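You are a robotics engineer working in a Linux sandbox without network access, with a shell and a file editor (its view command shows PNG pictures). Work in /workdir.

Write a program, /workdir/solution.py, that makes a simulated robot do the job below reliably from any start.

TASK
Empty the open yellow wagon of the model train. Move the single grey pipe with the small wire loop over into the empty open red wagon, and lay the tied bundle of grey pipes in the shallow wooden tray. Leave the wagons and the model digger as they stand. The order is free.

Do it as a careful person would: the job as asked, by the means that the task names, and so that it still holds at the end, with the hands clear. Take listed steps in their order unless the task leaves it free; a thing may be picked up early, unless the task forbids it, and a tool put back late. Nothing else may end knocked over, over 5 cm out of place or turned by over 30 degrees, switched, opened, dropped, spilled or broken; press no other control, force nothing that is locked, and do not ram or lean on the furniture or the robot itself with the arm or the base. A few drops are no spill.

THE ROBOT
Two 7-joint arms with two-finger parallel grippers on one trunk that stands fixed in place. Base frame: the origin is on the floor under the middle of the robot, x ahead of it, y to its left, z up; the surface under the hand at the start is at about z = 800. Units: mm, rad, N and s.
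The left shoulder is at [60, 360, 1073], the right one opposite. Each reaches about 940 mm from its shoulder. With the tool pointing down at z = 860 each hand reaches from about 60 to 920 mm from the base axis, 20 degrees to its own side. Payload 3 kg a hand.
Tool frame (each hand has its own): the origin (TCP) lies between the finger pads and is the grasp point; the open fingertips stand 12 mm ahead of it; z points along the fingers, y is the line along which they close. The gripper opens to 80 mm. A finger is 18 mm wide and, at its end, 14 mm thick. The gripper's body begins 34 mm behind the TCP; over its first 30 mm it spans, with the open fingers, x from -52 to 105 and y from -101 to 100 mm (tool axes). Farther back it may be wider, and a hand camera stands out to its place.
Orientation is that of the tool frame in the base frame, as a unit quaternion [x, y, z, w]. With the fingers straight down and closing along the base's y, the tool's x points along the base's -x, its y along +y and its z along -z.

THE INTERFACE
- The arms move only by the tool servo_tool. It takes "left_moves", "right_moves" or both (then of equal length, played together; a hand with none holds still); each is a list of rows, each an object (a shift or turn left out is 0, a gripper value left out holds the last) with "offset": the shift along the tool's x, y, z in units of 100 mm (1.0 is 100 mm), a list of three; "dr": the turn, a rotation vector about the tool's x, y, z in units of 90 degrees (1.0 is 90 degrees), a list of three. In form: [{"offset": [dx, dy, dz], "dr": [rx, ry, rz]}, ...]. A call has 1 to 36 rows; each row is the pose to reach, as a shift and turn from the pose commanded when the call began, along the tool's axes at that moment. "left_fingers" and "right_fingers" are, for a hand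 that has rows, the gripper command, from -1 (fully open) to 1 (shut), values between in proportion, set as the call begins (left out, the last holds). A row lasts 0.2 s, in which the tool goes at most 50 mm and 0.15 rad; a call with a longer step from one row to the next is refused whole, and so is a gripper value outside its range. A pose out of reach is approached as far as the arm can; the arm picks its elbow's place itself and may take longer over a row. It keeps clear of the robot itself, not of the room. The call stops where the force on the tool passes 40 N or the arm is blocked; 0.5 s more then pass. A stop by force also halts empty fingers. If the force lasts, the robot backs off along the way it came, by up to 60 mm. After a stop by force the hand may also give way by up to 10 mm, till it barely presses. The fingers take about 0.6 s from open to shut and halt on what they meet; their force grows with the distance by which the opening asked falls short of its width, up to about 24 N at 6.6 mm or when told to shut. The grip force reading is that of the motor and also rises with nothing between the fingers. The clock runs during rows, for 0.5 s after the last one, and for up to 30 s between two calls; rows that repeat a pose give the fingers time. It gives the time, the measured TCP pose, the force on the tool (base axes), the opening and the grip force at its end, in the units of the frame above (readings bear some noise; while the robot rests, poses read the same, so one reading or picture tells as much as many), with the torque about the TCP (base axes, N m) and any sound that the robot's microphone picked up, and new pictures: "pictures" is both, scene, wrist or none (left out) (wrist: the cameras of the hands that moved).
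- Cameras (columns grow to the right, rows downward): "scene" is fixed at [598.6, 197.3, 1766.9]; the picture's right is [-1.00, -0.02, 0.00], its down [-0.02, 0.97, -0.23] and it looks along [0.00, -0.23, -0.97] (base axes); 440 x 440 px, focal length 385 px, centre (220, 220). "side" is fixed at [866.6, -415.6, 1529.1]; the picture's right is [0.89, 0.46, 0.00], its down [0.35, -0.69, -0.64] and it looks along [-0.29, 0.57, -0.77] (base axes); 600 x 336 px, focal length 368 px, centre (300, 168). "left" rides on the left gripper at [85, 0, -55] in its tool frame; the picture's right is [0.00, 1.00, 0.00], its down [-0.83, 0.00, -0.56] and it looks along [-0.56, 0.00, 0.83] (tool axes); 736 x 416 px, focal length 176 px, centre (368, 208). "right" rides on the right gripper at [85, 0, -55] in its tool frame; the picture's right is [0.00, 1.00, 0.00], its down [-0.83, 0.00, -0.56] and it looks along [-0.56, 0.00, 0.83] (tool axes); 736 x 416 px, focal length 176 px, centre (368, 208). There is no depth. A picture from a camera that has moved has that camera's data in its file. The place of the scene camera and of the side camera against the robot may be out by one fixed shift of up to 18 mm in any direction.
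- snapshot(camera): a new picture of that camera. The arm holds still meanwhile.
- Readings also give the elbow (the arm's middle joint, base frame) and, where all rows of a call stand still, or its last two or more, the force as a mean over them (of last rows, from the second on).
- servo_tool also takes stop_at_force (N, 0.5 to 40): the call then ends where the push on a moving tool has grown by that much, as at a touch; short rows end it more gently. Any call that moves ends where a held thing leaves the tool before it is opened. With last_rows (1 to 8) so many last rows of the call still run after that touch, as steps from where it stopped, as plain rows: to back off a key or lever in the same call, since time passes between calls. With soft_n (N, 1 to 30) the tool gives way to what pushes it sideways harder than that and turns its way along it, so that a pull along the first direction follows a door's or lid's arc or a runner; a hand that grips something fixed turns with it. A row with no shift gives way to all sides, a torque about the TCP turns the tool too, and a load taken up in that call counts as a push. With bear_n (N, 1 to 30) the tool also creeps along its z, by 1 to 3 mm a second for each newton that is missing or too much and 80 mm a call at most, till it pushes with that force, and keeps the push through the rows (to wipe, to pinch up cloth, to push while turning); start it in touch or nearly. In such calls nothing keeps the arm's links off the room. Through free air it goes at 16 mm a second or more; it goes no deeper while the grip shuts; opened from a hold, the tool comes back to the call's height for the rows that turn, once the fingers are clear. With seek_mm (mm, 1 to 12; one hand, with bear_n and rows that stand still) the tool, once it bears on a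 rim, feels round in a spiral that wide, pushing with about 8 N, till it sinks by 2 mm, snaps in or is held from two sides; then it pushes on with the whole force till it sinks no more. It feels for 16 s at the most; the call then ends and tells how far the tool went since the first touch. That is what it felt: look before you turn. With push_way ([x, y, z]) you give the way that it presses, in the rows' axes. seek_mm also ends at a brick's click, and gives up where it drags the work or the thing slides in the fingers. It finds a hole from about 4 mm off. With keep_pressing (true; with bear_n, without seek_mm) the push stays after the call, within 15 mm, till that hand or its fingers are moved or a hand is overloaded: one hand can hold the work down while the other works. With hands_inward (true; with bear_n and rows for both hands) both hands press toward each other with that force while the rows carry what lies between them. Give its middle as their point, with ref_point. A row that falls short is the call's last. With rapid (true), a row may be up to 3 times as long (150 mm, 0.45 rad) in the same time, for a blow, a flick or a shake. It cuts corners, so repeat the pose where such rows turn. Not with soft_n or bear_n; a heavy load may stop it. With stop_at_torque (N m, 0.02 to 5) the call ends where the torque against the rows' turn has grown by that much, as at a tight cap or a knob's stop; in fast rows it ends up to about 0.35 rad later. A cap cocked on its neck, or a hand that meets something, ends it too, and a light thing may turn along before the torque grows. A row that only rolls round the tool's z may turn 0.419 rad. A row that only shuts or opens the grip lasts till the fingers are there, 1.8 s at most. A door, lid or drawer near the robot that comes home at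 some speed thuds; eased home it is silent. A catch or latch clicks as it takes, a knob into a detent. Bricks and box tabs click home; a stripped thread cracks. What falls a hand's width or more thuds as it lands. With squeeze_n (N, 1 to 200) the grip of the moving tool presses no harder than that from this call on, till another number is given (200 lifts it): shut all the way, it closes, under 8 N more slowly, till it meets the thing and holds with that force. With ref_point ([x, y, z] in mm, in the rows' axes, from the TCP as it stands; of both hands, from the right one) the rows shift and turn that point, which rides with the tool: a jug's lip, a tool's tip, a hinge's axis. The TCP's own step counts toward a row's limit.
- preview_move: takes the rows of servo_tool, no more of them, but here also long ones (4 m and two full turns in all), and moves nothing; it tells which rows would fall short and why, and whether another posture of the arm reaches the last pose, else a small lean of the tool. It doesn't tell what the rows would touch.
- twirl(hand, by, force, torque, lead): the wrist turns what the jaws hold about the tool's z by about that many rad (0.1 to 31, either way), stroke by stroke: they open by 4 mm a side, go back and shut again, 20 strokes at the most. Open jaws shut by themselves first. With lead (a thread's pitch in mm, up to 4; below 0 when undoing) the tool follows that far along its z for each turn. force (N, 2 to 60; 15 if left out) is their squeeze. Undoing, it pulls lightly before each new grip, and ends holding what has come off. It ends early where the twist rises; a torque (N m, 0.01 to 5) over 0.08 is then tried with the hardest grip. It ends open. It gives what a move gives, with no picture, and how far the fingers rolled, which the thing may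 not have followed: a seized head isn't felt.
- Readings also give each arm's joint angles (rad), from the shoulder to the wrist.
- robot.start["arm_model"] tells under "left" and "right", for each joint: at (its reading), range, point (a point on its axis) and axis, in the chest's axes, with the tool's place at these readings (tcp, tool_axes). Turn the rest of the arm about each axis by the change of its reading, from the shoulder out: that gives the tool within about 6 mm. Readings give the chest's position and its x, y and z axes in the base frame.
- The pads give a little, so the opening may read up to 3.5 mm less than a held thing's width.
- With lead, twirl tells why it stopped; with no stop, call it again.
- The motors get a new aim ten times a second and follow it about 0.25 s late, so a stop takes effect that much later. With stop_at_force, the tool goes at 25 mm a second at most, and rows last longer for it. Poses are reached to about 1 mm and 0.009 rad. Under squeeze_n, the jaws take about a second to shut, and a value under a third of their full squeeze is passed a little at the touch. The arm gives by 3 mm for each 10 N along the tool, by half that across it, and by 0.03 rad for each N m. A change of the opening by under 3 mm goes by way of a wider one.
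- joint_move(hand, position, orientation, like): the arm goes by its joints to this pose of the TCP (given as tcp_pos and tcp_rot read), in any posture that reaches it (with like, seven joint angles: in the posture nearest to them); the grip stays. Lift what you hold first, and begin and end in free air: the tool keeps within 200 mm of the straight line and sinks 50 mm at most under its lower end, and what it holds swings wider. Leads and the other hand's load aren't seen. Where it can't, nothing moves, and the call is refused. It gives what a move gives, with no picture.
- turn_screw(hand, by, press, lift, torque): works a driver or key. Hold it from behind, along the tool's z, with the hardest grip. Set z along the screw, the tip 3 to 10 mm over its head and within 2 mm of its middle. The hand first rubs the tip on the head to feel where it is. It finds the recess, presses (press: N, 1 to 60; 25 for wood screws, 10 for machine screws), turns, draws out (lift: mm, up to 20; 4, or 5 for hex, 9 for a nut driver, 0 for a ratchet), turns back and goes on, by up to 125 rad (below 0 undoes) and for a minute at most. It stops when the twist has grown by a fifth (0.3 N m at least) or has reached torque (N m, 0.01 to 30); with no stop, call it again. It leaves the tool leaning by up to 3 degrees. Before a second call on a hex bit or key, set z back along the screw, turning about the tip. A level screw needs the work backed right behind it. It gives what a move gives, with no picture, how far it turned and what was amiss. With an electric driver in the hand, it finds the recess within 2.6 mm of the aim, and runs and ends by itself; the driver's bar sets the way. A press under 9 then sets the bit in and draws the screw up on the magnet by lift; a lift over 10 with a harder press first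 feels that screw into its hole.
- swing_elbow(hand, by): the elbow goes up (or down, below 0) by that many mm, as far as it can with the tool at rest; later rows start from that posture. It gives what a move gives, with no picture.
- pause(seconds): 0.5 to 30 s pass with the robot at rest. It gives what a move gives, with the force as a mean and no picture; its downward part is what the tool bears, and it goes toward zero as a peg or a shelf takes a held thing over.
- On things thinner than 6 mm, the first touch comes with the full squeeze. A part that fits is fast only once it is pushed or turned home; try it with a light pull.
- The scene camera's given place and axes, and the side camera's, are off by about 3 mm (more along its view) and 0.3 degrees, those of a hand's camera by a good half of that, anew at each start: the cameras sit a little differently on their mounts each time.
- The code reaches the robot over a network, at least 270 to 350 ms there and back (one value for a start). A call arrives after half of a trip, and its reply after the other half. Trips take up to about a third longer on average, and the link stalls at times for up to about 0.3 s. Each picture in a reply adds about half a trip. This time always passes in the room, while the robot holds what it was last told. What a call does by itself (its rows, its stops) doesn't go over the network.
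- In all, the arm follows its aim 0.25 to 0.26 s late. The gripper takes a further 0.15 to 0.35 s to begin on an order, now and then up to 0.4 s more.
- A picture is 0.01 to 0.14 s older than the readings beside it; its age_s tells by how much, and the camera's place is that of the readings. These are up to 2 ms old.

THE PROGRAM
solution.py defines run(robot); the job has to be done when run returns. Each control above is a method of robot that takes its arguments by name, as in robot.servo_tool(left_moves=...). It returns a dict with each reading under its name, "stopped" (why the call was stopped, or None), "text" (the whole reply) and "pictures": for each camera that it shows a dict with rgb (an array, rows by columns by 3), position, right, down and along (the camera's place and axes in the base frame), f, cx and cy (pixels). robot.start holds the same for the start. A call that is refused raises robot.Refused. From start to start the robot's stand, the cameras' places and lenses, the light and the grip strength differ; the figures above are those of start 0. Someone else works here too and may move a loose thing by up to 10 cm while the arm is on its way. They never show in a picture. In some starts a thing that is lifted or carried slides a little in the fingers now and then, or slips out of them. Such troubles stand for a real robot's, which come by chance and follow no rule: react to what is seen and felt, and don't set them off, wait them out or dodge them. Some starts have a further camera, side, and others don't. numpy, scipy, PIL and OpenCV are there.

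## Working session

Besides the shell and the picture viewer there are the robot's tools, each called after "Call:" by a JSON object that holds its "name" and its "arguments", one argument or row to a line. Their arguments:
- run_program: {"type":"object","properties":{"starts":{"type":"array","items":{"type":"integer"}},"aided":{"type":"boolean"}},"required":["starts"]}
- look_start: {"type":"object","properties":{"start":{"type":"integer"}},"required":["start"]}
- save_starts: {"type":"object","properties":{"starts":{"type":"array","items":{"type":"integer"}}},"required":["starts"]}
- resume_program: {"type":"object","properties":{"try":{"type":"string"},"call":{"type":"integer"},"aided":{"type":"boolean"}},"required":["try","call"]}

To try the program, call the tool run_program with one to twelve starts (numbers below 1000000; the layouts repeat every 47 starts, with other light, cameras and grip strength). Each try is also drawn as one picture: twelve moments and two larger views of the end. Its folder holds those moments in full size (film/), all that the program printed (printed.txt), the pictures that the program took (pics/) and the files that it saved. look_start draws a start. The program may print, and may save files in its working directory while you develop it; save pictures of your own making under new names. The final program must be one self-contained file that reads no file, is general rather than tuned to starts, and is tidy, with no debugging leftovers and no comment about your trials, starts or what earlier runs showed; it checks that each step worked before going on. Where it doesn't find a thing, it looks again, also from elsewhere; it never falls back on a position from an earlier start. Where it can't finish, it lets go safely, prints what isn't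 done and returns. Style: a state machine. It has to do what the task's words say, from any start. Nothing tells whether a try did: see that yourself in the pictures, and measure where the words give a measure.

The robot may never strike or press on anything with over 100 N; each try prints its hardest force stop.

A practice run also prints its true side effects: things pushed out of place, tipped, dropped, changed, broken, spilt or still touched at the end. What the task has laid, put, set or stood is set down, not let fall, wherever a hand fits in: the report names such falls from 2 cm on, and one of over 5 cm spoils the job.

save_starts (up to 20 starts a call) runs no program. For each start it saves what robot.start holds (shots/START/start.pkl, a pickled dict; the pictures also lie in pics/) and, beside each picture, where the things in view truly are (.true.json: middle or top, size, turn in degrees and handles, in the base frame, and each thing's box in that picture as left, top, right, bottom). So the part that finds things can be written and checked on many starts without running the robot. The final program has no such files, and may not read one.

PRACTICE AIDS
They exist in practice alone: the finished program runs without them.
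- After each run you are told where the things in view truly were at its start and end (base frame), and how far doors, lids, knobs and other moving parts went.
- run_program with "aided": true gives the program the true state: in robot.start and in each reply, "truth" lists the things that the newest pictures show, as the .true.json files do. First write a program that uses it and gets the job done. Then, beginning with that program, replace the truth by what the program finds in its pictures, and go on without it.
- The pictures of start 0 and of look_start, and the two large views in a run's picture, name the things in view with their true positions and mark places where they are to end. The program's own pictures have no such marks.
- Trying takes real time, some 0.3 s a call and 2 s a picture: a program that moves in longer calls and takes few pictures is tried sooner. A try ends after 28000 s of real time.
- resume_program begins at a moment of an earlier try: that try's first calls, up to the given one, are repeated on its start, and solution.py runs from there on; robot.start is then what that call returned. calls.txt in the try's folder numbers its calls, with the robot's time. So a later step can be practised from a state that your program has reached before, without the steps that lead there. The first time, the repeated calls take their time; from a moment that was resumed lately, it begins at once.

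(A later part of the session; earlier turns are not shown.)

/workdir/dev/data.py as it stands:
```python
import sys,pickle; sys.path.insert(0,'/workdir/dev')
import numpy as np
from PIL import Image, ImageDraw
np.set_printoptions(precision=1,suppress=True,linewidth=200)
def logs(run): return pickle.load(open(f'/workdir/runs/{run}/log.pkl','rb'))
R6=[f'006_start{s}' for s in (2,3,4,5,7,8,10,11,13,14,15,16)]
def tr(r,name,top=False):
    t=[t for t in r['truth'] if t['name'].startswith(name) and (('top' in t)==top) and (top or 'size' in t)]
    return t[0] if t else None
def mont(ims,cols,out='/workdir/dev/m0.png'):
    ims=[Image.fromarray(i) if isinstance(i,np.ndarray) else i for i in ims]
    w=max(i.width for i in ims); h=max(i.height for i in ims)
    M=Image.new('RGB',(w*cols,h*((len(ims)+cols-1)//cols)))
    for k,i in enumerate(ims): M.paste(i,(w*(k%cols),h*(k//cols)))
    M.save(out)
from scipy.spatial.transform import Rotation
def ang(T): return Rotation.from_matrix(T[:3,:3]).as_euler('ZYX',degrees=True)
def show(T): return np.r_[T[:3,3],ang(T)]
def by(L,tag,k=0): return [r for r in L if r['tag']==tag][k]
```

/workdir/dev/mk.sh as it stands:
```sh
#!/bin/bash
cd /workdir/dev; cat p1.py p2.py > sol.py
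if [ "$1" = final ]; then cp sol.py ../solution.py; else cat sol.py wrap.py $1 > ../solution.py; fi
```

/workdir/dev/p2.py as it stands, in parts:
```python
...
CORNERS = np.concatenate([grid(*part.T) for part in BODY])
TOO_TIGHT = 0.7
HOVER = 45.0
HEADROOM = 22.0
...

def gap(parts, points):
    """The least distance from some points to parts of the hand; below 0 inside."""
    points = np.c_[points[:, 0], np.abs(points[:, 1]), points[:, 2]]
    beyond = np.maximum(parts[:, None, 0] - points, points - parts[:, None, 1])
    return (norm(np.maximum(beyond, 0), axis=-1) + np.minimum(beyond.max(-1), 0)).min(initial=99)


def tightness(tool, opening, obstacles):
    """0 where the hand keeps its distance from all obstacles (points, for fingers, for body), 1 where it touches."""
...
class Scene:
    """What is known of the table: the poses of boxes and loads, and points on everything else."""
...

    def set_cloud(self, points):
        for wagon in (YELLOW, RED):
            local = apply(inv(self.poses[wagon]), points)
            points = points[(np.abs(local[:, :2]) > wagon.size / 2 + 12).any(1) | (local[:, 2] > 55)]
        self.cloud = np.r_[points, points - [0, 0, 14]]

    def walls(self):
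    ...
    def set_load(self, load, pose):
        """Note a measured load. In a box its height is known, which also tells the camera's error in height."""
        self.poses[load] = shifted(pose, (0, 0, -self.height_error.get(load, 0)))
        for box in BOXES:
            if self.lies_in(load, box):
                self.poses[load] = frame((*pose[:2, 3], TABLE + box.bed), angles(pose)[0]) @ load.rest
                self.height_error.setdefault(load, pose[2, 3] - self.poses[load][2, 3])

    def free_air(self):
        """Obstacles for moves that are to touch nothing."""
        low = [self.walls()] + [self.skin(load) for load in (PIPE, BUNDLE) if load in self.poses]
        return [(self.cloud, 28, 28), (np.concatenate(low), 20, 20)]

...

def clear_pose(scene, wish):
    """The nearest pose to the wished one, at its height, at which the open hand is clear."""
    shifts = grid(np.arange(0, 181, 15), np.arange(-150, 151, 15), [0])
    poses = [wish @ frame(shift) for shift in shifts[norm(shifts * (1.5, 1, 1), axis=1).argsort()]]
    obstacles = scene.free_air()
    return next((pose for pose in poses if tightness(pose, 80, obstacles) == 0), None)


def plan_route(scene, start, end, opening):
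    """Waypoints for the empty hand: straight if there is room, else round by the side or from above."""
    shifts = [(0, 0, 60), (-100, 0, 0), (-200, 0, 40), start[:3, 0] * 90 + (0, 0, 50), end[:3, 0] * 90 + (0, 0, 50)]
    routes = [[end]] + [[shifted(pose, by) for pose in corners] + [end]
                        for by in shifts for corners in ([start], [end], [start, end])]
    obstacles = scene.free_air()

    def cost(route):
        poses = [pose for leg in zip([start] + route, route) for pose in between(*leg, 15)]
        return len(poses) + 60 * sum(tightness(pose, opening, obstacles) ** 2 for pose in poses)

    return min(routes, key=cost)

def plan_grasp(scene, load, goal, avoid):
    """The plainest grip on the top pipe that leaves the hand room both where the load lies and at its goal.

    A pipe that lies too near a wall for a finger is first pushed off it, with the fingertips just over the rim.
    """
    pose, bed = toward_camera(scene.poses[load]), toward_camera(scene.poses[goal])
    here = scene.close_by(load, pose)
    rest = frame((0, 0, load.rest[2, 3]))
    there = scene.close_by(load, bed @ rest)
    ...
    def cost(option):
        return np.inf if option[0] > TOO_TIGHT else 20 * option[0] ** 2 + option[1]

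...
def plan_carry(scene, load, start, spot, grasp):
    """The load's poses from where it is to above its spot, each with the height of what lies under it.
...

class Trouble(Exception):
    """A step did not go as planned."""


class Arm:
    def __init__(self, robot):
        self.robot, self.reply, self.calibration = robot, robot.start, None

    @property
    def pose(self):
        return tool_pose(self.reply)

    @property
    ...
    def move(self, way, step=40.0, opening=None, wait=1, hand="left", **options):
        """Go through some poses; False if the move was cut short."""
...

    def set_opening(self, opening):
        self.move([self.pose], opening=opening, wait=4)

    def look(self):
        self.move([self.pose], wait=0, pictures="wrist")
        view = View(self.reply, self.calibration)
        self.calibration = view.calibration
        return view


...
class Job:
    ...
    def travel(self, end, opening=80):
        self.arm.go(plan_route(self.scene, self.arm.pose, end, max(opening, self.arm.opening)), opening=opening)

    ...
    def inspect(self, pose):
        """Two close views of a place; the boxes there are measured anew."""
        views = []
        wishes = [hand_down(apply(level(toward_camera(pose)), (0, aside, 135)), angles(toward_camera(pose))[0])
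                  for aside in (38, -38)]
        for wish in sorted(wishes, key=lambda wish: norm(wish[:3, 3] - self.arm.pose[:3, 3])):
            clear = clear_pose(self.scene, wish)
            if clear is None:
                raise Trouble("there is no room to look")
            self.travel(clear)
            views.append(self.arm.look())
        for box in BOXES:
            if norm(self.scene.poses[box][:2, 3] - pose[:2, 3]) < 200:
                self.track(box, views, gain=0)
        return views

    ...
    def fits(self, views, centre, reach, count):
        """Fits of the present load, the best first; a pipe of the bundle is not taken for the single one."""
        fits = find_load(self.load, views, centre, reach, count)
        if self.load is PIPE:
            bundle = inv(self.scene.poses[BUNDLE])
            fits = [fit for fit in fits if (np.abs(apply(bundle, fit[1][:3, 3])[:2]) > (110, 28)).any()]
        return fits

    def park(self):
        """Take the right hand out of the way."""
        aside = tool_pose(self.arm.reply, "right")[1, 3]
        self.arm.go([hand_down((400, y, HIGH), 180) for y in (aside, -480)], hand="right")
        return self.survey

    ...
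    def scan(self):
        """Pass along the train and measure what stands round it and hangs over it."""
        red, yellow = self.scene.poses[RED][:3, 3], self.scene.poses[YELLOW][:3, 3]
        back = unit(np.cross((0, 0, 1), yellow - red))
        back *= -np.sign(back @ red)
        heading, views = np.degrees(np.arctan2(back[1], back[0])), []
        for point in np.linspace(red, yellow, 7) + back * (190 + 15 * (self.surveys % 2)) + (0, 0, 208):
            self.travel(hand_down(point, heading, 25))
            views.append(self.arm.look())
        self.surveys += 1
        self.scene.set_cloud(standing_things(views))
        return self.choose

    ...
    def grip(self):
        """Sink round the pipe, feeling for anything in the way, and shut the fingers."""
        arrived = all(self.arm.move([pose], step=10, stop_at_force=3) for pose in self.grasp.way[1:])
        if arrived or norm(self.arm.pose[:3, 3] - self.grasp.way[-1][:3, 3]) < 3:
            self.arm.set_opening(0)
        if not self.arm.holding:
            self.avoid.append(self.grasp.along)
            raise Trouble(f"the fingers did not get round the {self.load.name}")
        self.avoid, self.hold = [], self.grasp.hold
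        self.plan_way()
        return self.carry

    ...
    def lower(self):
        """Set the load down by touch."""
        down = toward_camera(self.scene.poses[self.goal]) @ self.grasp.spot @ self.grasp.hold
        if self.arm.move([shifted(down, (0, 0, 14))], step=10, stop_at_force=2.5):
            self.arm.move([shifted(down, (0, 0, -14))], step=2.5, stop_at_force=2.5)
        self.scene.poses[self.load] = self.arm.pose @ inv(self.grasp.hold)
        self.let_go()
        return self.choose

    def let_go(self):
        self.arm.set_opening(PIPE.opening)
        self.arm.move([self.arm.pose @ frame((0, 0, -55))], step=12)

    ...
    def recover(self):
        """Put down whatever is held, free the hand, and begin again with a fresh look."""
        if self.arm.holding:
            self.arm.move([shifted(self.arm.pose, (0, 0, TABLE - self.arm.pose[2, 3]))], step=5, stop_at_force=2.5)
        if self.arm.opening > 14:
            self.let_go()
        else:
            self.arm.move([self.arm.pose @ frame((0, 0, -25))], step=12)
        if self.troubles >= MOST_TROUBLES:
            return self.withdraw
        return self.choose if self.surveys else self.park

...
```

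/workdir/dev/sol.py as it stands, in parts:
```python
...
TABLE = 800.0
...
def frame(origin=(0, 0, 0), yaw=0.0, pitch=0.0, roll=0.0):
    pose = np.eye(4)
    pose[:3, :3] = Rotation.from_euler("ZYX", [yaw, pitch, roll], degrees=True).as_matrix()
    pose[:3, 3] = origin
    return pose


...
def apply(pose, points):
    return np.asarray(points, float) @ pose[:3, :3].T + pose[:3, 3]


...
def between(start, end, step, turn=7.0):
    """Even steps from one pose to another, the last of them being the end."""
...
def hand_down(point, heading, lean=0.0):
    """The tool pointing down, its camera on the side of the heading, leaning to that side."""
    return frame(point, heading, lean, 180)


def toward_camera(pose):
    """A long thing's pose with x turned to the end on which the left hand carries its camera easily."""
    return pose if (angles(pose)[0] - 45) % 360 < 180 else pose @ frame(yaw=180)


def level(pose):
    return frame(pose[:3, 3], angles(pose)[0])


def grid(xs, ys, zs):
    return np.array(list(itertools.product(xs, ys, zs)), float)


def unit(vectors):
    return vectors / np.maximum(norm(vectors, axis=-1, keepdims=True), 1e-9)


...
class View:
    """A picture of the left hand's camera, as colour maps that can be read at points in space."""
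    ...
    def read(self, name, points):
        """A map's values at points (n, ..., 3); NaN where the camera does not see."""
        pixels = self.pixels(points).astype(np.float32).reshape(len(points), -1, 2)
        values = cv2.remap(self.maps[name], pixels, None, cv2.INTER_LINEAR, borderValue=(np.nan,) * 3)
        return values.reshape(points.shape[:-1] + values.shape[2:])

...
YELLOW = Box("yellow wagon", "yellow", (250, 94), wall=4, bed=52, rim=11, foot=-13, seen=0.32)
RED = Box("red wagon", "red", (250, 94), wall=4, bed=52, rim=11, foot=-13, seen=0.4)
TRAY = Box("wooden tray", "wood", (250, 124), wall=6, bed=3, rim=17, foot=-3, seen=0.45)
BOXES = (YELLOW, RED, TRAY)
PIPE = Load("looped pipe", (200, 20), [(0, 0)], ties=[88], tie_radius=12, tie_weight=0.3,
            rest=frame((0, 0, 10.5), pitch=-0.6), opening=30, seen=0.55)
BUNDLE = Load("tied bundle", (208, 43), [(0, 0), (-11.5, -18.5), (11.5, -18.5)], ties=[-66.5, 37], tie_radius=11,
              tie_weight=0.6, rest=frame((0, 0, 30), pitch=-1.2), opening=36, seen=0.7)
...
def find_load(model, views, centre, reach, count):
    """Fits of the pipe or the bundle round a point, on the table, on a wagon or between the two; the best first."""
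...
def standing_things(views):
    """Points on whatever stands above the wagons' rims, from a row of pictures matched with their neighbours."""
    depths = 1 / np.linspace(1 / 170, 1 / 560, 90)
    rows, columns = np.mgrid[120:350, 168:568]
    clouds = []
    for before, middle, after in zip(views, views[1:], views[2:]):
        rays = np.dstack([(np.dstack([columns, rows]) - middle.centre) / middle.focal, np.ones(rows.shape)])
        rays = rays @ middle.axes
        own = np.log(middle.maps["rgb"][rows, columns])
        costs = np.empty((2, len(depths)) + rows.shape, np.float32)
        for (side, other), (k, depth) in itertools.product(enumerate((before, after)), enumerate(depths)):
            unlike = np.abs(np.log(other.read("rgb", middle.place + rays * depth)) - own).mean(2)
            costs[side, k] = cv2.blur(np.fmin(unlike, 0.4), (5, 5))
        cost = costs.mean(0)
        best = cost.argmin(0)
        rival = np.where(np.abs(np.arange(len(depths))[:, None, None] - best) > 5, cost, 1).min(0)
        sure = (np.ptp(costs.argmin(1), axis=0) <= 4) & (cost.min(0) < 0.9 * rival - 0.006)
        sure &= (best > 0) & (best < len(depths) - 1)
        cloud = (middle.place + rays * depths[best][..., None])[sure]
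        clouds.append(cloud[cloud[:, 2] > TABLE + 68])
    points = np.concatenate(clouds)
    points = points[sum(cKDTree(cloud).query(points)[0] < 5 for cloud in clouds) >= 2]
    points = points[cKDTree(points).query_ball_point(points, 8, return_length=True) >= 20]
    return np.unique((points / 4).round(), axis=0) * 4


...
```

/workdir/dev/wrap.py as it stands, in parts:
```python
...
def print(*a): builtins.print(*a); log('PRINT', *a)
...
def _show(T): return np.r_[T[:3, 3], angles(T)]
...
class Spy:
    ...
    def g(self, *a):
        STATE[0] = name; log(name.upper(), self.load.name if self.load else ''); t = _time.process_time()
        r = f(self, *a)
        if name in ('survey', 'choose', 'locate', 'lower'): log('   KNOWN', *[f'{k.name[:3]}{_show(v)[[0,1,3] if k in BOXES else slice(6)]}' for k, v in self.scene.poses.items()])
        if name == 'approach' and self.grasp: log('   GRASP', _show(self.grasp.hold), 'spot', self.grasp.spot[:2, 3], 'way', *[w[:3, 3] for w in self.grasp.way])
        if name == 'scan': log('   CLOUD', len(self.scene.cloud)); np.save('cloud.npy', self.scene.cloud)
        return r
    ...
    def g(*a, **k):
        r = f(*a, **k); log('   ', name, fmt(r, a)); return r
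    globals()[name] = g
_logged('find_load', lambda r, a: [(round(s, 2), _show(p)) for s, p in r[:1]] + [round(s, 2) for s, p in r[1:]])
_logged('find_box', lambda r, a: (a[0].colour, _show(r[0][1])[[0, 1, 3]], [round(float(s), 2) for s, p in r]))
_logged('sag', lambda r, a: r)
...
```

View /workdir/dev/m0.png

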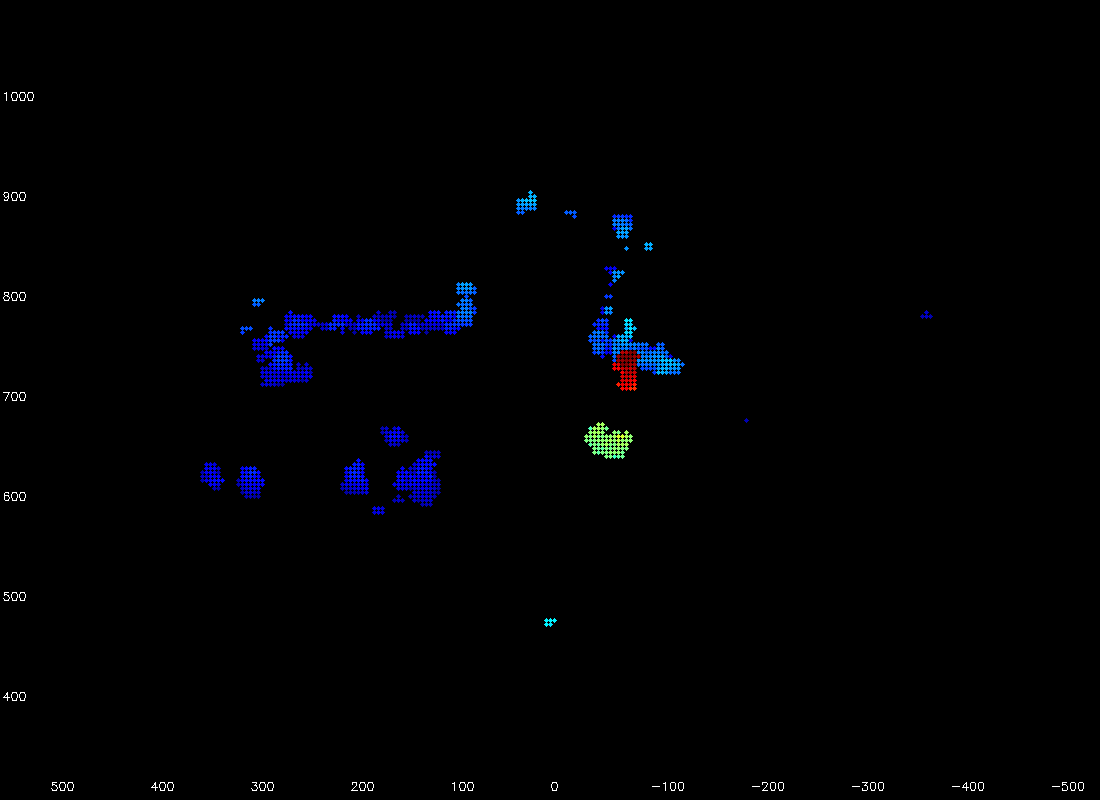

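```bash
cd /workdir/dev && python - <<'EOF'
s=open('p2.py').read()
def rep(a,b,cnt=1):
    global s
    assert s.count(a)>=1,a
    s=s.replace(a,b)
rep('''TOO_TIGHT = 0.7
''','''SHOULDER, REACH = np.array([60.0, 360.0, 1073.0]), 790.0
TOO_TIGHT = 0.7
''')
rep('''    def set_cloud(self, points):
        for wagon in (YELLOW, RED):
            local = apply(inv(self.poses[wagon]), points)
            points = points[(np.abs(local[:, :2]) > wagon.size / 2 + 12).any(1) | (local[:, 2] > 55)]
        self.cloud = np.r_[points, points - [0, 0, 14]]
''','''    def away(self):
        """The level direction across the track, away from the robot."""
        red, yellow = self.poses[RED][:3, 3], self.poses[YELLOW][:3, 3]
        across = unit(np.cross((0, 0, 1), yellow - red))
        return across * np.sign(across @ red)

    def past_track(self, points):
        return (points - self.poses[RED][:3, 3]) @ self.away()

    def set_cloud(self, points):
        """Keep what is not cargo. Only near sides are seen, so what hangs in the air goes on behind and above."""
        points = points[self.past_track(points) > -60]
        for wagon in (YELLOW, RED):
            local = apply(inv(self.poses[wagon]), points)
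            points = points[(np.abs(local[:, :2]) > wagon.size / 2 + 18).any(1) | (local[:, 2] > 60)]
        hanging, away = points[points[:, 2] > TABLE + 140], self.away()
        points = np.concatenate([points] + [hanging + away * far + (0, 0, up)
                                            for far in range(0, 90, 14) for up in range(-14, 90, 14)])
        self.cloud = points[np.unique((points / 8).round(), axis=0, return_index=True)[1]]

    def allows(self, tool):
        """The hand stays within its reach and does not go behind the train."""
        return norm(apply(tool, (0, 0, -200)) - SHOULDER) < REACH and self.past_track(tool[:3, 3]) < 50

    def could_lie(self, load, pose):
        """A load is not under a wagon's bed or behind the train, and the single pipe is not one of the bundle's."""
        skin = apply(pose, load.skins.reshape(-1, 3))
        for wagon in (YELLOW, RED):
            local = apply(inv(self.poses[wagon]), skin)
            if ((np.abs(local[:, :2]) < wagon.inside - 6).all(1) & (local[:, 2] < -12)).any():
                return False
        if load is PIPE and (np.abs(apply(inv(self.poses[BUNDLE]), pose[:3, 3])[:2]) < (110, 28)).all():
            return False
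        return self.past_track(pose[:3, 3]) < 50 and skin[:, 2].min() > TABLE - 15
''')
rep('''def clear_pose(scene, wish):
    """The nearest pose to the wished one, at its height, at which the open hand is clear."""
    shifts = grid(np.arange(0, 181, 15), np.arange(-150, 151, 15), [0])
    poses = [wish @ frame(shift) for shift in shifts[norm(shifts * (1.5, 1, 1), axis=1).argsort()]]
    obstacles = scene.free_air()
    return next((pose for pose in poses if tightness(pose, 80, obstacles) == 0), None)
''','''def plan_looks(scene, pose):
    """Two poses of the open hand from which to see a place. If there is no room above it, one gives way
    toward its end and the other toward its side."""
    pose, obstacles, looks = level(toward_camera(pose)), scene.free_air(), []
    far = 38 * np.sign(pose[:3, 1] @ scene.away() or 1)
    shifts = grid(np.arange(0, 211, 15), np.arange(-180, 181, 15), [0])
    for aside, weights in ((far, (1, 2, 0)), (-far, (2, 1, 0))):
        for shift in shifts[norm(shifts * weights, axis=1).argsort()]:
            tool = pose @ hand_down(shift + (0, aside, 135), 0)
            apart = all(norm(tool[:3, 3] - other[:3, 3]) > 60 for other in looks)
            if apart and scene.allows(tool) and tightness(tool, 80, obstacles) == 0:
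                looks.append(tool)
                break
        else:
            raise Trouble("there is no room to look")
    return looks
''')
a=s.index("    obstacles = scene.free_air()\n\n    def cost(route):"); b=s.index("def plan_grasp")
s=s[:a]+'''    obstacles = scene.free_air()
    limit = max(0.5, tightness(start, opening, obstacles), tightness(end, opening, obstacles)) + 0.15
    least, best = np.inf, None
    for route in routes:
        poses = [pose for leg in zip([start] + route, route) for pose in between(*leg, 15)]
        if len(poses) < least and all(scene.allows(pose) for pose in route):
            tight = np.array([tightness(pose, opening, obstacles) for pose in poses])
            if tight.max() < limit and len(poses) + 60 * tight @ tight < least:
                least, best = len(poses) + 60 * tight @ tight, route
    if best is None:
        raise Trouble("there is no clear way for the hand")
    return best


'''+s[b:]
rep('''class Trouble(Exception):
    """A step did not go as planned."""


class Arm:''','class Arm:')
rep('''def gap(parts, points):''','''class Trouble(Exception):
    """A step cannot be made or did not go as planned."""


def gap(parts, points):''')
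a=s.index("        views = []\n        wishes"); b=s.index("        for box in BOXES:\n            if norm(self.scene.poses[box][:2, 3] - pose")
s=s[:a]+'''        views = []
        for tool in sorted(plan_looks(self.scene, pose), key=lambda tool: norm(tool[:3, 3] - self.arm.pose[:3, 3])):
            self.travel(tool)
            views.append(self.arm.look())
'''+s[b:]
a=s.index('        """Fits of the present load, the best first; a pipe'); b=s.index("    def park(self):")
s=s[:a]+'''        """The possible fits of the present load, the best first."""
        return [fit for fit in find_load(self.load, views, centre, reach, count) if self.scene.could_lie(self.load, fit[1])]

'''+s[b:]
rep('''        back = unit(np.cross((0, 0, 1), yellow - red))
        back *= -np.sign(back @ red)
''','''        back = -self.scene.away()
''')
rep('''        if self.arm.opening > 14:
            self.let_go()
        else:
            self.arm.move([self.arm.pose @ frame((0, 0, -25))], step=12)
''','''            self.let_go()
        elif self.arm.pose[2, 3] < TABLE + 120:
            self.arm.move([self.arm.pose @ frame((0, 0, -35))], step=12)
''')
rep('''        arrived = all(self.arm.move([pose], step=10, stop_at_force=3) for pose in self.grasp.way[1:])
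''','''        arrived = all(self.arm.ease(pose) for pose in self.grasp.way[1:])
''')
rep('''    def set_opening(self, opening):''','''    def ease(self, pose):
        """Go to a pose exactly, feeling the way; False at a touch."""
        for _ in range(4):
            if not self.move([pose], step=10, stop_at_force=3):
                return False
            if norm((self.pose - pose)[:3, 3] * (1, 1, 0.7)) < 0.7:
                break
        return True

    def set_opening(self, opening):''')
open('p2.py','w').write(s)
s=open('p1.py').read()
rep('''    return np.unique((points / 4).round(), axis=0) * 4''','''    points = np.unique((points / 4).round(), axis=0) * 4
    return points[cKDTree(points).query_ball_point(points, 16, return_length=True) >= 24]''')
rep('''    points = points[cKDTree(points).query_ball_point(points, 8, return_length=True) >= 20]
''','''    points = points[cKDTree(points).query_ball_point(points, 8, return_length=True) >= 20]
''')
open('p1.py','w').write(s)
s=open('wrap.py').read()
rep("[(round(s, 2), _show(p)) for s, p in r[:1]] + [round(s, 2) for s, p in r[1:]]","f'{_show(r[0][1])} ' + ' '.join(f'{s:.2f}' for s, p in r)")
rep("(a[0].colour, _show(r[0][1])[[0, 1, 3]], [round(float(s), 2) for s, p in r])","f'{a[0].colour} {_show(r[0][1])[[0, 1, 3]]} ' + ' '.join(f'{s:.2f}' for s, p in r)")
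open('wrap.py','w').write(s)
EOF
./mk.sh; cat > t12.py <<'EOF'
from data import *
from sol import *
import time
for run,(dx,dy) in (('011_start0',(0,0)),('013_start2',(-100,0))):
    L=logs(run); cal=View(L[0]).calibration; V=[View(r,cal) for r in L if r['tag'][0]=='T' or r['tag']=='scan'][:7]
    sc=Scene(); D=frame((dx,dy,0))
    sc.poses={YELLOW:D@frame((744,228,852),90),RED:D@frame((744,-76,852),90),TRAY:D@frame((500,-100,803),90)}
    t=time.time(); c=standing_things(V); sc.set_cloud(c); print(len(c),len(sc.cloud),time.time()-t)
    sc.set_load(BUNDLE,D@frame((727,233,883),-90,-1)); sc.set_load(PIPE,D@frame((762.5,245,861),-90,-.5))
    for load,goal in ((BUNDLE,TRAY),(PIPE,RED)):
        t=time.time(); g=plan_grasp(sc,load,goal,[]); print(load.name,time.time()-t,g.along,show(g.hold),show(g.spot))
        R=plan_carry(sc,load,g.way[-1]@inv(g.hold),toward_camera(sc.poses[goal])@g.spot,g); print(len(R))
    sc.set_load(PIPE,D@frame((736,-65,861),-90,-.5))
    t=time.time(); P=plan_looks(sc,sc.poses[PIPE]); print([show(p) for p in P],time.time()-t)
    t=time.time(); print([show(p) for p in plan_route(sc,P[0],P[1],80)],time.time()-t)
    t=time.time(); print([show(p) for p in plan_route(sc,D@hand_down((736,26,921),90,14),P[0],80)],time.time()-t)
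    print([show(p) for p in plan_looks(sc,D@frame((762,245,862),90))])
EOF
python t12.py
```

```text
3159 3209 6.452801704406738
tied bundle 0.04701423645019531 0 [  0.   0.   6.   0.   0. 180.] [ 0.  0. 30.  0.  0.  0.]
23
looped pipe 2.307776927947998 78 [ 78.   0.   6.   0.  14. 180.] [11.   8.  10.5  0.   0.   0. ]
17
[array([774. ,  55. , 997.5,  90. ,   0. , 180. ]), array([608. , -65. , 997.5,  90. ,   0. , 180. ])] 0.08550548553466797
[array([ 608. ,   25. , 1047.5,   90. ,    0. ,  180. ]), array([608. , -65. , 997.5,  90. ,   0. , 180. ])] 0.2992231845855713
[array([774. ,  55. , 997.5,  90. ,   0. , 180. ])] 0.03629899024963379
[array([785., 245., 997.,  90.,   0., 180.]), array([724., 245., 997.,  90.,   0., 180.])]
3010 2924 6.5862321853637695
tied bundle 0.04888010025024414 0 [  0.   0.   6.   0.   0. 180.] [ 0.  0. 30.  0.  0.  0.]
23
looped pipe 1.930619478225708 78 [ 78.   0.   6.   0.  14. 180.] [11.   8.  10.5  0.   0.   0. ]
17
[array([674. ,  55. , 997.5,  90. ,   0. , 180. ]), array([508. , -65. , 997.5,  90. ,   0. , 180. ])] 0.16939783096313477
[array([ 508. ,   25. , 1047.5,   90. ,    0. ,  180. ]), array([508. , -65. , 997.5,  90. ,   0. , 180. ])] 0.366987943649292
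[array([674. ,  55. , 997.5,  90. ,   0. , 180. ])] 0.030734777450561523
[array([685., 245., 997.,  90.,   0., 180.]), array([624., 245., 997.,  90.,   0., 180.])]
```

Call:
{"name": "run_program", "arguments": {
  "starts": [2,0],
  "aided": true
}}

```text
start 2: the program ran to its end; ended at 228 s after 111 calls; force stops 0; side effects: none; picture: runs/014_start2/film.png
truly, at the start (base frame, mm): pipe with the small wire loop middle [663.0, 245.0, 871.0], turned -90.0 degrees; red wagon bed top [644.0, -76.0, 852.0], turned -90.0 degrees; tied bundle of pipes middle [627.0, 233.0, 872.0], turned -90.0 degrees; pipe tray top [400.0, -100.0, 803.0], turned -90.0 degrees; servo push rod middle [700.0, -82.0, 1043.0], turned to 0.0 degrees (shut 0.0, open 80.0); servo horn middle [721.0, -86.0, 1061.0], turned to -0.0 degrees (shut 0.0, open 80.0); digger stick middle [721.0, -73.0, 1053.0], turned to -0.0 degrees (shut 0.0, open 28.0); bucket rocker middle [682.0, -63.0, 1019.0], turned to -0.0 degrees (shut 0.0, open 80.0); bucket link middle [670.0, -60.0, 1012.0], turned to 0.0 degrees (shut 0.0, open 80.0); digger coupler middle [677.0, -61.0, 996.0], turned to -0.0 degrees (shut 0.0, open 22.0); lifting hook middle [658.0, -57.0, 983.0], turned to -0.0 degrees (shut 0.0, open 70.0); brown digger bucket middle [681.0, -63.0, 969.0], turned -117.0 degrees; digger boom middle [767.0, -84.0, 991.0], turned to 20.0 degrees (shut 0.0, open 24.0); red wagon coupling loop middle [644.0, -221.0, 833.0], turned to -0.0 degrees (shut 0.0, open 50.0); red wagon first wheelset middle [644.0, -191.0, 823.0], turned to 0.0 degrees (shut 0.0, open 360.0); red wagon second wheelset middle [644.0, -138.0, 823.0], turned to 0.0 degrees (shut 0.0, open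 360.0)
truly, at the end (base frame, mm): pipe with the small wire loop middle [636.0, -66.0, 871.0], turned -90.0 degrees; red wagon bed top [644.0, -76.0, 852.0], turned -90.0 degrees; tied bundle of pipes middle [401.0, -101.0, 824.0], turned -90.0 degrees; pipe tray top [400.0, -100.0, 803.0], turned -90.0 degrees; bucket link middle [670.0, -60.0, 1012.0], turned to 0.0 degrees (shut 0.0, open 80.0); bucket rocker middle [682.0, -63.0, 1019.0], turned to -0.0 degrees (shut 0.0, open 80.0); digger coupler middle [677.0, -61.0, 996.0], turned to -0.0 degrees (shut 0.0, open 22.0); yellow wagon middle [644.0, 228.0, 840.0], turned -90.0 degrees; brown digger bucket middle [681.0, -63.0, 969.0], turned -117.0 degrees; yellow wagon first wheelset middle [644.0, 112.0, 823.0], turned to 0.2 degrees (shut 0.0, open 360.0); servo push rod middle [700.0, -82.0, 1043.0], turned to 0.0 degrees (shut 0.0, open 80.0); digger stick middle [721.0, -73.0, 1053.0], turned to -0.0 degrees (shut 0.0, open 28.0); red wagon fourth wheelset middle [644.0, 38.0, 823.0], turned to 0.6 degrees (shut 0.0, open 360.0); green locomotive middle [644.0, -619.0, 871.0], turned -90.0 degrees; red wagon third wheelset middle [644.0, -14.0, 823.0], turned to 0.6 degrees (shut 0.0, open 360.0); green locomotive first wheelset middle [644.0, -578.0, 823.0], turned to -0.0 degrees (shut 0.0, open 360.0)
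truly, parts that move: servo push rod turns from 0 (shut) to 80 (open) degrees: 0 at the start, 0 to 0 on the way, 0 at the end; servo horn turns from 0 (shut) to 80 (open) degrees: -0 at the start, -0 to -0 on the way, -0 at the end; digger stick turns from 0 (shut) to 28 (open) degrees: -0 at the start, -0 to -0 on the way, -0 at the end; bucket rocker turns from 0 (shut) to 80 (open) degrees: -0 at the start, -0 to -0 on the way, -0 at the end; bucket link turns from 0 (shut) to 80 (open) degrees: 0 at the start, 0 to 0 on the way, 0 at the end; digger coupler turns from 0 (shut) to 22 (open) degrees: -0 at the start, -0 to -0 on the way, -0 at the end; lifting hook turns from 0 (shut) to 70 (open) degrees: -0 at the start, -0 to -0 on the way, -0 at the end; digger boom turns from 0 (shut) to 24 (open) degrees: 20 at the start, 20 to 20 on the way, 20 at the end

start 0: the program ran to its end; ended at 213 s after 109 calls; force stops 0; side effects: none; picture: runs/014_start0/film.png
truly, at the start (base frame, mm): pipe with the small wire loop middle [763.0, 245.0, 871.0], turned -90.0 degrees; red wagon bed top [744.0, -76.0, 852.0], turned -90.0 degrees; tied bundle of pipes middle [727.0, 233.0, 872.0], turned -90.0 degrees; pipe tray top [500.0, -100.0, 803.0], turned -90.0 degrees; pipe tray middle [500.0, -100.0, 810.0], turned -90.0 degrees; lifting hook middle [758.0, -57.0, 983.0], turned to -0.0 degrees (shut 0.0, open 70.0); bucket link middle [770.0, -60.0, 1012.0], turned to 0.0 degrees (shut 0.0, open 80.0); brown digger bucket middle [781.0, -63.0, 969.0], turned -117.0 degrees; digger coupler middle [777.0, -61.0, 996.0], turned to -0.0 degrees (shut 0.0, open 22.0); bucket rocker middle [782.0, -63.0, 1019.0], turned to -0.0 degrees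 (shut 0.0, open 80.0); red wagon coupling loop middle [744.0, -222.0, 833.0], turned to -0.0 degrees (shut 0.0, open 50.0); red wagon middle [744.0, -75.0, 840.0], turned -90.0 degrees; red wagon second wheelset middle [744.0, -138.0, 823.0], turned to 0.0 degrees (shut 0.0, open 360.0); red wagon first wheelset middle [744.0, -191.0, 823.0], turned to 0.0 degrees (shut 0.0, open 360.0); servo push rod middle [800.0, -82.0, 1043.0], turned to 0.0 degrees (shut 0.0, open 80.0); yellow wagon fourth wheelset middle [744.0, 341.0, 823.0], turned to -0.0 degrees (shut 0.0, open 360.0)
truly, at the end (base frame, mm): pipe with the small wire loop middle [738.0, -65.0, 871.0], turned -90.0 degrees; red wagon bed top [744.0, -77.0, 852.0], turned -90.0 degrees; tied bundle of pipes middle [501.0, -101.0, 824.0], turned -89.0 degrees; pipe tray top [500.0, -100.0, 803.0], turned -90.0 degrees; pipe tray middle [500.0, -100.0, 810.0], turned -90.0 degrees; bucket link middle [770.0, -60.0, 1012.0], turned to 0.0 degrees (shut 0.0, open 80.0); yellow wagon middle [744.0, 229.0, 840.0], turned -90.0 degrees; digger coupler middle [777.0, -61.0, 996.0], turned to -0.0 degrees (shut 0.0, open 22.0); bucket rocker middle [782.0, -63.0, 1019.0], turned to -0.0 degrees (shut 0.0, open 80.0); yellow wagon first wheelset middle [744.0, 113.0, 823.0], turned to -2.6 degrees (shut 0.0, open 360.0); brown digger bucket middle [781.0, -63.0, 969.0], turned -117.0 degrees; red wagon fourth wheelset middle [744.0, 37.0, 823.0], turned to 2.2 degrees (shut 0.0, open 360.0); servo push rod middle [800.0, -82.0, 1043.0], turned to 0.0 degrees (shut 0.0, open 80.0); yellow wagon third wheelset middle [744.0, 289.0, 823.0], turned to -2.6 degrees (shut 0.0, open 360.0); digger stick middle [821.0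, -73.0, 1053.0], turned to -0.0 degrees (shut 0.0, open 28.0); red wagon third wheelset middle [744.0, -15.0, 823.0], turned to 2.2 degrees (shut 0.0, open 360.0)
truly, parts that move: lifting hook turns from 0 (shut) to 70 (open) degrees: -0 at the start, -0 to -0 on the way, -0 at the end; bucket link turns from 0 (shut) to 80 (open) degrees: 0 at the start, 0 to 0 on the way, 0 at the end; digger coupler turns from 0 (shut) to 22 (open) degrees: -0 at the start, -0 to -0 on the way, -0 at the end; bucket rocker turns from 0 (shut) to 80 (open) degrees: -0 at the start, -0 to -0 on the way, -0 at the end; red wagon coupling loop turns from 0 (shut) to 50 (open) degrees: -0 at the start, -0 to -0 on the way, -0 at the end; red wagon second wheelset turns from 0 (shut) to 360 (open) degrees: 0 at the start, 0 to 2.2 on the way, 2.2 at the end; red wagon first wheelset turns from 0 (shut) to 360 (open) degrees: 0 at the start, 0 to 2.2 on the way, 2.2 at the end; servo push rod turns from 0 (shut) to 80 (open) degrees: 0 at the start, 0 to 0 on the way, 0 at the end
```

```bash
cd /workdir/runs && for s in 2 0; do awk '/^(GRIP|LOWER|LOCATE|APPROACH)/{p=1} /^(CARRY|CHOOSE|SCAN|SURVEY)/{p=0} p' 014_start$s/out.txt | grep -v KNOWN | grep -v " look " | cut -c1-135 | tr -s ' '; done
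```

```text
LOCATE tied bundle
 22 move t48.2 [604. 222.4 988.9 90.1 -0.2 180. ] o80.1 g0.1 F[-0.4, 0.5, 0.5] 
 24 move t50.9 [ 680.9 224.7 985.9 90.1 -0.1 -179.9] o80.1 g0.1 F[-0.1, 1.1, -0.2] 
 find_box yellow [642.9 225. -90. ] 0.45 0.22
 find_load [627.3 233.6 882. -90.1 -1.4 -1.3] 1.33 1.33 1.33 0.78 0.78 0.78
APPROACH tied bundle
 26 move t60.9 [ 627.7 232.9 934.4 89.6 1.5 -179.9] o36.0 g0.1 F[-0.2, -0.9, -0.1] 
 GRASP [ 0. 0. 6. 0. 0. 180.] spot [0. 0.] way [627.3 234.6 933. ] [627.3 234.1 904.6] [627.3 233.7 888. ]
GRIP tied bundle
 28 moveG t64.5 [626.8 234.2 905.3 90.2 1.2 179.8] o36.0 g0.1 F[0.2, -0.1, -0.3] 
 29 moveG t65.7 [627.8 234.8 904.1 89.7 1.2 179.8] o36.0 g0.1 F[0.3, -0.1, -0.8] 
 30 moveG t67.0 [ 626.7 233.2 905.2 90.2 0.9 -179.6] o36.0 g0.1 F[-0.3, -0.7, -1.5] 
 31 moveG t68.2 [627.5 234.5 905.3 89.6 1.1 179.7] o36.0 g0.0 F[-1.4, -1.0, 0.9] 
 32 moveG t69.9 [ 627.3 235.2 887.5 89.7 1.4 -179.8] o36.0 g0.1 F[0.0, -0.4, 0.3] 
 33 moveG t71.1 [627.9 233.9 887.4 90.2 1.2 179.8] o36.0 g0.1 F[-0.4, -1.1, -0.2] 
 34 moveG t72.3 [ 627.3 233.5 888. 89.7 1.3 -179.8] o36.0 g0.1 F[0.0, -0.8, -0.5] 
 35 move t74.5 [ 627.3 233.5 887.9 89.7 1.3 -179.8] o20.0 g27.6 F[0.2, -0.7, -0.2] 
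LOWER tied bundle
 54 moveG t102.2 [ 402. -100.5 853.1 90.2 0.1 -179.9] o20.0 g28.1 F[0.1, 0.6, -1.3] 
 TRUTH tied bundle of pipes [402.0, -100.0, 837.0] -90.0 1
 55 moveG t104.5 [ 401.7 -101.1 840.5 90.2 0.2 -179.9] o20.0 g28.2 F[0.0, 0.2, 0.8] stopped in row 8 (left hand): the force on t
 TRUTH tied bundle of pipes [402.0, -101.0, 824.0] -90.0 0
 56 move t106.8 [ 401.4 -100.6 840.5 90.2 0.2 -179.9] o29.8 g0.1 F[-1.4, -0.8, -0.6] 
 57 move t108.8 [ 401.3 -101.4 894.4 90.2 0.2 -179.9] o29.8 g0.1 F[-0.3, 0.5, -0.6] 
LOCATE tied bundle
 58 move t110.4 [362.1 -99.5 971.2 90.2 -0.4 179.9] o80.1 g0.1 F[0.2, 0.2, -0.6] 
 60 move t113.0 [ 441.2 -102.6 968.8 90.2 0. 179.7] o80.1 g0.0 F[0.0, 1.1, -1.3] 
 find_box wood [401.3 -99.5 -90. ] 0.68 0.68
 find_load [ 401.2 -101.1 835. -90.4 -1.1 1.1] 1.10 1.09 1.09 1.09 0.93 0.66
LOCATE looped pipe
 66 move t129.3 [682. 225.1 988.8 89.8 0.2 180. ] o80.1 g0.2 F[0.3, 0.4, 0.5] 
 68 move t131.9 [604.8 224.7 986.2 90.4 -0.1 179.9] o80.1 g0.1 F[-0.6, -0.3, -0.2] 
 find_box yellow [645.5 224.8 -90.4] 0.59 0.28
 find_load [663.3 243.8 860.5 -90.2 -1.3 0. ] 1.08 1.08 1.08 1.08 1.02 1.02
APPROACH looped pipe
 70 move t142.6 [ 664. 324.1 914.3 89.4 14.6 -179.9] o30.0 g0.1 F[0.2, 0.4, -0.2] 
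 TRUTH pipe with the small wire loop [634.0, 239.0, 871.0] -94.0 0
 GRASP [ 78. 0. 6. 0. 14. 180.] spot [11. 8.] way [663.6 322.3 912.7] [663.6 322. 886.1] [663.6 321.9 878.1] [647.6 322. 87
LOCATE looped pipe
 72 move t146.1 [688.5 243.3 997.8 90. -0.2 180. ] o79.9 g0.0 F[0.6, -0.4, 0.1] 
 74 move t148.7 [624.8 244.9 999.2 90. -0.1 179.9] o79.9 g0.0 F[-0.2, -0.5, 0.0] 
 find_box yellow [644.7 225.2 -90.2] 0.54 0.25
 find_load [633.5 238.5 859.2 -94. -3.1 -0. ] 1.01 1.01 1.01 0.95 0.95 0.95
APPROACH looped pipe
 76 move t157.4 [ 638.9 315.1 912.1 85.8 15. -180. ] o29.8 g0.1 F[-0.2, -0.7, 0.1] 
 GRASP [ 78. 0. 6. 0. 14. 180.] spot [11. 8.] way [639. 316.9 912.7] [639. 316.6 886.1] [639. 316.4 867.7]
GRIP looped pipe
 78 moveG t160.8 [637.9 316.5 884.7 85.7 14.3 179.8] o29.8 g0.1 F[0.5, 0.6, -0.9] 
 79 moveG t162.0 [ 639.3 316.7 884.8 86.3 14.6 -179.7] o29.8 g0.1 F[0.0, 0.5, -0.2] 
 80 moveG t163.2 [ 639.1 316.4 886.8 85.9 14.8 -179.9] o29.8 g0.0 F[-0.4, -0.1, 0.1] 
 81 moveG t165.0 [638.6 317. 866.7 85.9 14.6 179.6] o29.8 g0.1 F[0.0, 0.0, 1.3] 
 82 moveG t166.2 [ 639.7 316.2 867.9 86.4 14.8 -179.8] o29.8 g0.0 F[0.0, -0.4, 0.3] 
 83 moveG t167.4 [ 638.9 316.4 867.9 86. 14.3 -179.7] o29.8 g0.0 F[-0.1, 0.5, 0.8] 
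 84 move t169.6 [638.8 316.3 867.9 85.8 14.1 179.8] o20.2 g28.4 F[0.3, -0.3, 1.2] 
LOWER looped pipe
 99 moveG t191.3 [634.7 10.2 882.4 90.3 14. 179.9] o19.9 g28.7 F[-0.8, 0.3, -0.6] 
 TRUTH pipe with the small wire loop [635.0, -67.0, 885.0] -90.0 1
 100 moveG t193.7 [ 636.2 10.9 867.9 90.3 14.1 -180. ] o19.9 g28.3 F[-0.7, -0.6, 0.8] stopped in row 8 (left hand): the force o
 TRUTH pipe with the small wire loop [637.0, -66.0, 871.0] -90.0 1
 101 move t195.8 [ 635.8 10.8 867.8 90.3 14.1 -180. ] o30.1 g0.0 F[-0.2, -0.1, -0.3] 
 102 move t197.8 [634.7 24.2 920.4 90.3 14.1 179.9] o30.1 g0.1 F[-0.6, 0.5, 0.2] 
LOCATE looped pipe
 103 move t199.7 [ 675. 54.9 998.8 90.2 0.2 -179.8] o79.6 g0.1 F[0.1, 0.3, 0.4] 
 105 move t204.1 [508.4 -69.3 994.7 90.3 -0.3 179.8] o79.6 g0.1 F[0.5, 0.3, -0.8] 
 find_box red [643.1 -77.7 -90.6] 0.65 0.65
 find_load [635.7 -68.7 860.8 -89.8 -0.5 -0. ] 0.87 0.81 0.81 0.81 0.68 0.68
 loop_roll 0
LOCATE tied bundle
 107 move t212.3 [ 439.5 -102.2 969. 89.5 -0. 179.8] o79.6 g0.0 F[-0.4, -0.1, 0.2] 
 109 move t214.9 [ 363.8 -101.7 968.9 89.5 0.2 180. ] o79.6 g0.1 F[-1.0, -0.6, 0.0] 
 find_box wood [401.1 -99.5 -90. ] 0.69 0.68
 find_load [ 401.2 -101. 834.9 -90.3 -1. 1.1] 1.12 1.12 1.12 1.04 0.95 0.67
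LOCATE tied bundle
 22 move t47.7 [704.5 230.6 988.4 89.4 0.1 179.4] o80.2 g0.1 F[-0.2, 0.2, 0.5] 
 24 move t50.3 [ 778.4 231.4 985.7 89.8 0.1 -179.6] o80.2 g0.0 F[0.8, 0.0, -0.1] 
 find_box yellow [743.5 227.4 -89.9] 0.42 0.19
 find_load [727. 235. 883.8 -89.9 -1.3 -0.7] 1.31 1.00 0.94 0.78 0.78 0.78
APPROACH tied bundle
 26 move t60.9 [ 726.7 236.1 934.7 89.8 1.1 -179.9] o36.2 g0.1 F[-0.7, -1.1, -0.2] 
 GRASP [ 0. 0. 6. 0. 0. 180.] spot [0. 0.] way [727. 236.1 933. ] [727. 235.5 904.6] [727. 235.1 888. ]
GRIP tied bundle
 28 moveG t64.5 [ 726.7 235.6 902.5 90.3 1.1 -179.9] o36.2 g0.0 F[0.2, -0.2, 0.5] 
 29 moveG t65.7 [ 726.6 235.2 905.4 90. 1.3 -179.8] o36.2 g0.1 F[0.1, -0.1, 0.0] 
 30 moveG t66.9 [727.5 236.1 904.4 90. 1.3 179.7] o36.2 g0.1 F[-0.1, 0.5, -0.4] 
 31 moveG t68.2 [ 726.6 235.2 904.8 90. 1.4 -179.9] o36.2 g0.0 F[-0.8, -0.2, -0.9] 
 32 moveG t69.9 [ 727.7 235.9 887.3 90.5 0.8 -180. ] o36.2 g0.1 F[0.0, 0.7, -0.1] 
 33 moveG t71.1 [ 726.5 235.2 888.4 90.1 1.3 -180. ] o36.2 g0.1 F[0.1, 0.5, 1.2] 
 34 move t73.3 [ 726.4 235.2 888.4 90.1 1.3 -180. ] o19.8 g24.2 F[0.2, -0.9, -0.1] 
LOWER tied bundle
 53 moveG t101.0 [ 501.5 -99.8 853.9 90.6 0. -180. ] o19.8 g23.9 F[-1.5, -0.2, -0.6] 
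 TRUTH tied bundle of pipes [502.0, -101.0, 837.0] -89.0 1
 54 moveG t103.3 [ 501.4 -99.2 840.7 91.1 0.2 -179.9] o19.8 g23.5 F[0.5, 0.3, 0.6] stopped in row 7 (left hand): the force on t
 TRUTH tied bundle of pipes [501.0, -101.0, 824.0] -89.0 0
 55 move t105.3 [ 501.4 -99.2 840.7 91.1 0.2 -179.9] o29.8 g0.0 F[0.5, 0.5, 0.6] 
 56 move t107.2 [ 501.8 -98.1 895.4 91.1 0.2 -179.9] o29.8 g0.2 F[0.1, 0.6, -0.2] 
LOCATE tied bundle
 57 move t108.9 [ 536.8 -100.4 970.2 91. -0.2 179.7] o80.1 g0.1 F[0.5, 0.7, -0.2] 
 59 move t111.5 [ 463.3 -98.7 969.3 91.1 -0. -179.8] o80.1 g0.1 F[0.4, -0.4, -0.2] 
 find_box wood [502.2 -99.3 -89.8] 0.64 0.64
 find_load [501.4 -99.1 836.2 -88.7 -1.3 0.1] 1.22 1.22 1.14 0.94 0.79 0.79
LOCATE looped pipe
 65 move t127.2 [780.9 227.8 989.7 90.2 -0.1 179.9] o80.1 g0.0 F[-0.7, -0.4, -0.3] 
 67 move t130.0 [706.2 226.3 984.9 90.2 -0.1 179.9] o80.1 g0.0 F[0.0, 0.2, 0.0] 
 find_box yellow [746.2 227.3 -89.7] 0.60 0.27
 find_load [762.8 245.5 862.6 -90. -1. -0. ] 1.22 1.22 1.22 1.16 1.16 1.16
APPROACH looped pipe
 69 move t138.4 [ 763.4 325.7 914.6 89.8 14.7 -179.8] o30.0 g0.1 F[0.4, -0.2, 0.3] 
 GRASP [ 78. 0. 6. 0. 14. 180.] spot [11. 8.] way [762.8 324. 912.7] [762.8 323.7 886.1] [762.8 323.7 878.1] [746.8 323.7 87
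GRIP looped pipe
 71 moveG t141.8 [ 762.7 322.8 885.7 90.3 14.7 -179.9] o30.0 g0.1 F[0.1, -0.1, -1.1] 
 72 moveG t143.1 [762.8 324.1 885.8 89.7 14.7 179.6] o30.0 g0.1 F[-0.5, -0.3, -0.3] 
 73 moveG t144.7 [ 762.4 322.7 877.3 90. 14.1 -179.7] o30.0 g0.3 F[0.2, -0.4, -0.1] 
 74 moveG t145.9 [ 763.5 323.9 878.3 90.5 14.7 -179.7] o30.0 g0.0 F[0.2, 0.2, -1.1] 
 75 moveG t147.1 [762.3 323.9 878.4 89.9 14.7 179.7] o30.0 g0.0 F[-0.5, -0.1, 0.0] 
 76 moveG t148.7 [746.2 324.8 878.2 89.9 14.7 179.7] o30.0 g0.0 F[0.1, -0.2, -0.5] 
 TRUTH pipe with the small wire loop [757.0, 245.0, 871.0] -86.0 0
 77 moveG t149.9 [ 747.5 323.8 878.1 89.9 14.7 -179.8] o30.0 g0.0 F[-0.5, -0.2, -0.5] 
 78 moveG t151.1 [746.4 323. 878.6 90.2 14.4 179.9] o30.0 g0.1 F[-1.2, 0.0, -0.3] 
 79 moveG t152.3 [746.3 323. 878.4 90.2 14.4 179.9] o30.0 g0.0 F[-0.1, 0.3, -0.5] 
 80 moveG t153.8 [751.3 323.5 866.9 89.8 14.9 179.9] o30.0 g0.1 F[0.5, -0.3, 0.0] 
 81 moveG t155.0 [750.2 323.7 868.2 89.8 14.9 179.9] o30.0 g0.0 F[0.2, -0.3, 0.0] 
 82 move t157.2 [750.1 323.5 868.1 89.7 14.4 179.9] o20.5 g23.9 F[-0.1, 0.2, -0.2] 
 TRUTH pipe with the small wire loop [750.0, 245.0, 871.0] -90.0 1
LOWER looped pipe
 97 moveG t179.2 [ 737.5 12.8 882.6 90. 14. -179.7] o19.9 g24.1 F[0.2, 0.6, -0.5] 
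 TRUTH pipe with the small wire loop [737.0, -65.0, 885.0] -90.0 2
 98 moveG t181.7 [ 737.8 12.6 868.1 90.1 14.1 -179.8] o19.9 g24.3 F[-0.8, 0.8, 1.0] stopped in row 8 (left hand): the force on 
 TRUTH pipe with the small wire loop [738.0, -65.0, 871.0] -90.0 1
 99 move t183.8 [ 737.8 12.5 868. 90. 14.1 -179.8] o29.7 g0.1 F[-0.4, 0.4, -1.0] 
 100 move t185.9 [ 737.2 27.4 920.7 90. 14.2 -179.8] o29.7 g0.0 F[0.9, -0.2, 0.4] 
LOCATE looped pipe
 101 move t187.6 [774.9 53. 998.7 90. -0.2 180. ] o80.0 g0.0 F[-0.5, 0.2, -0.1] 
 103 move t191.6 [611.1 -65.9 998.3 90. -0.2 180. ] o80.0 g0.1 F[0.3, 0.0, -0.5] 
 find_box red [744.7 -76.5 -90. ] 0.70 0.70
 find_load [737.8 -65.2 862.3 -89.9 -0.6 -0. ] 1.02 1.02 0.96 0.96 0.95 0.83
 loop_roll 0
LOCATE tied bundle
 105 move t198.5 [539.4 -98.1 967.3 91.5 0.2 179.7] o80.0 g0.1 F[-0.2, 0.2, 0.5] 
 107 move t201.1 [ 463.9 -100.7 966.3 91.5 0.3 179.7] o80.0 g0.0 F[-0.5, 0.6, -0.3] 
 find_box wood [502.5 -99.1 -89.8] 0.65 0.65
 find_load [501.5 -98.9 835.8 -88.8 -1.7 -0.7] 1.24 1.24 1.24 1.24 1.08 0.79
```

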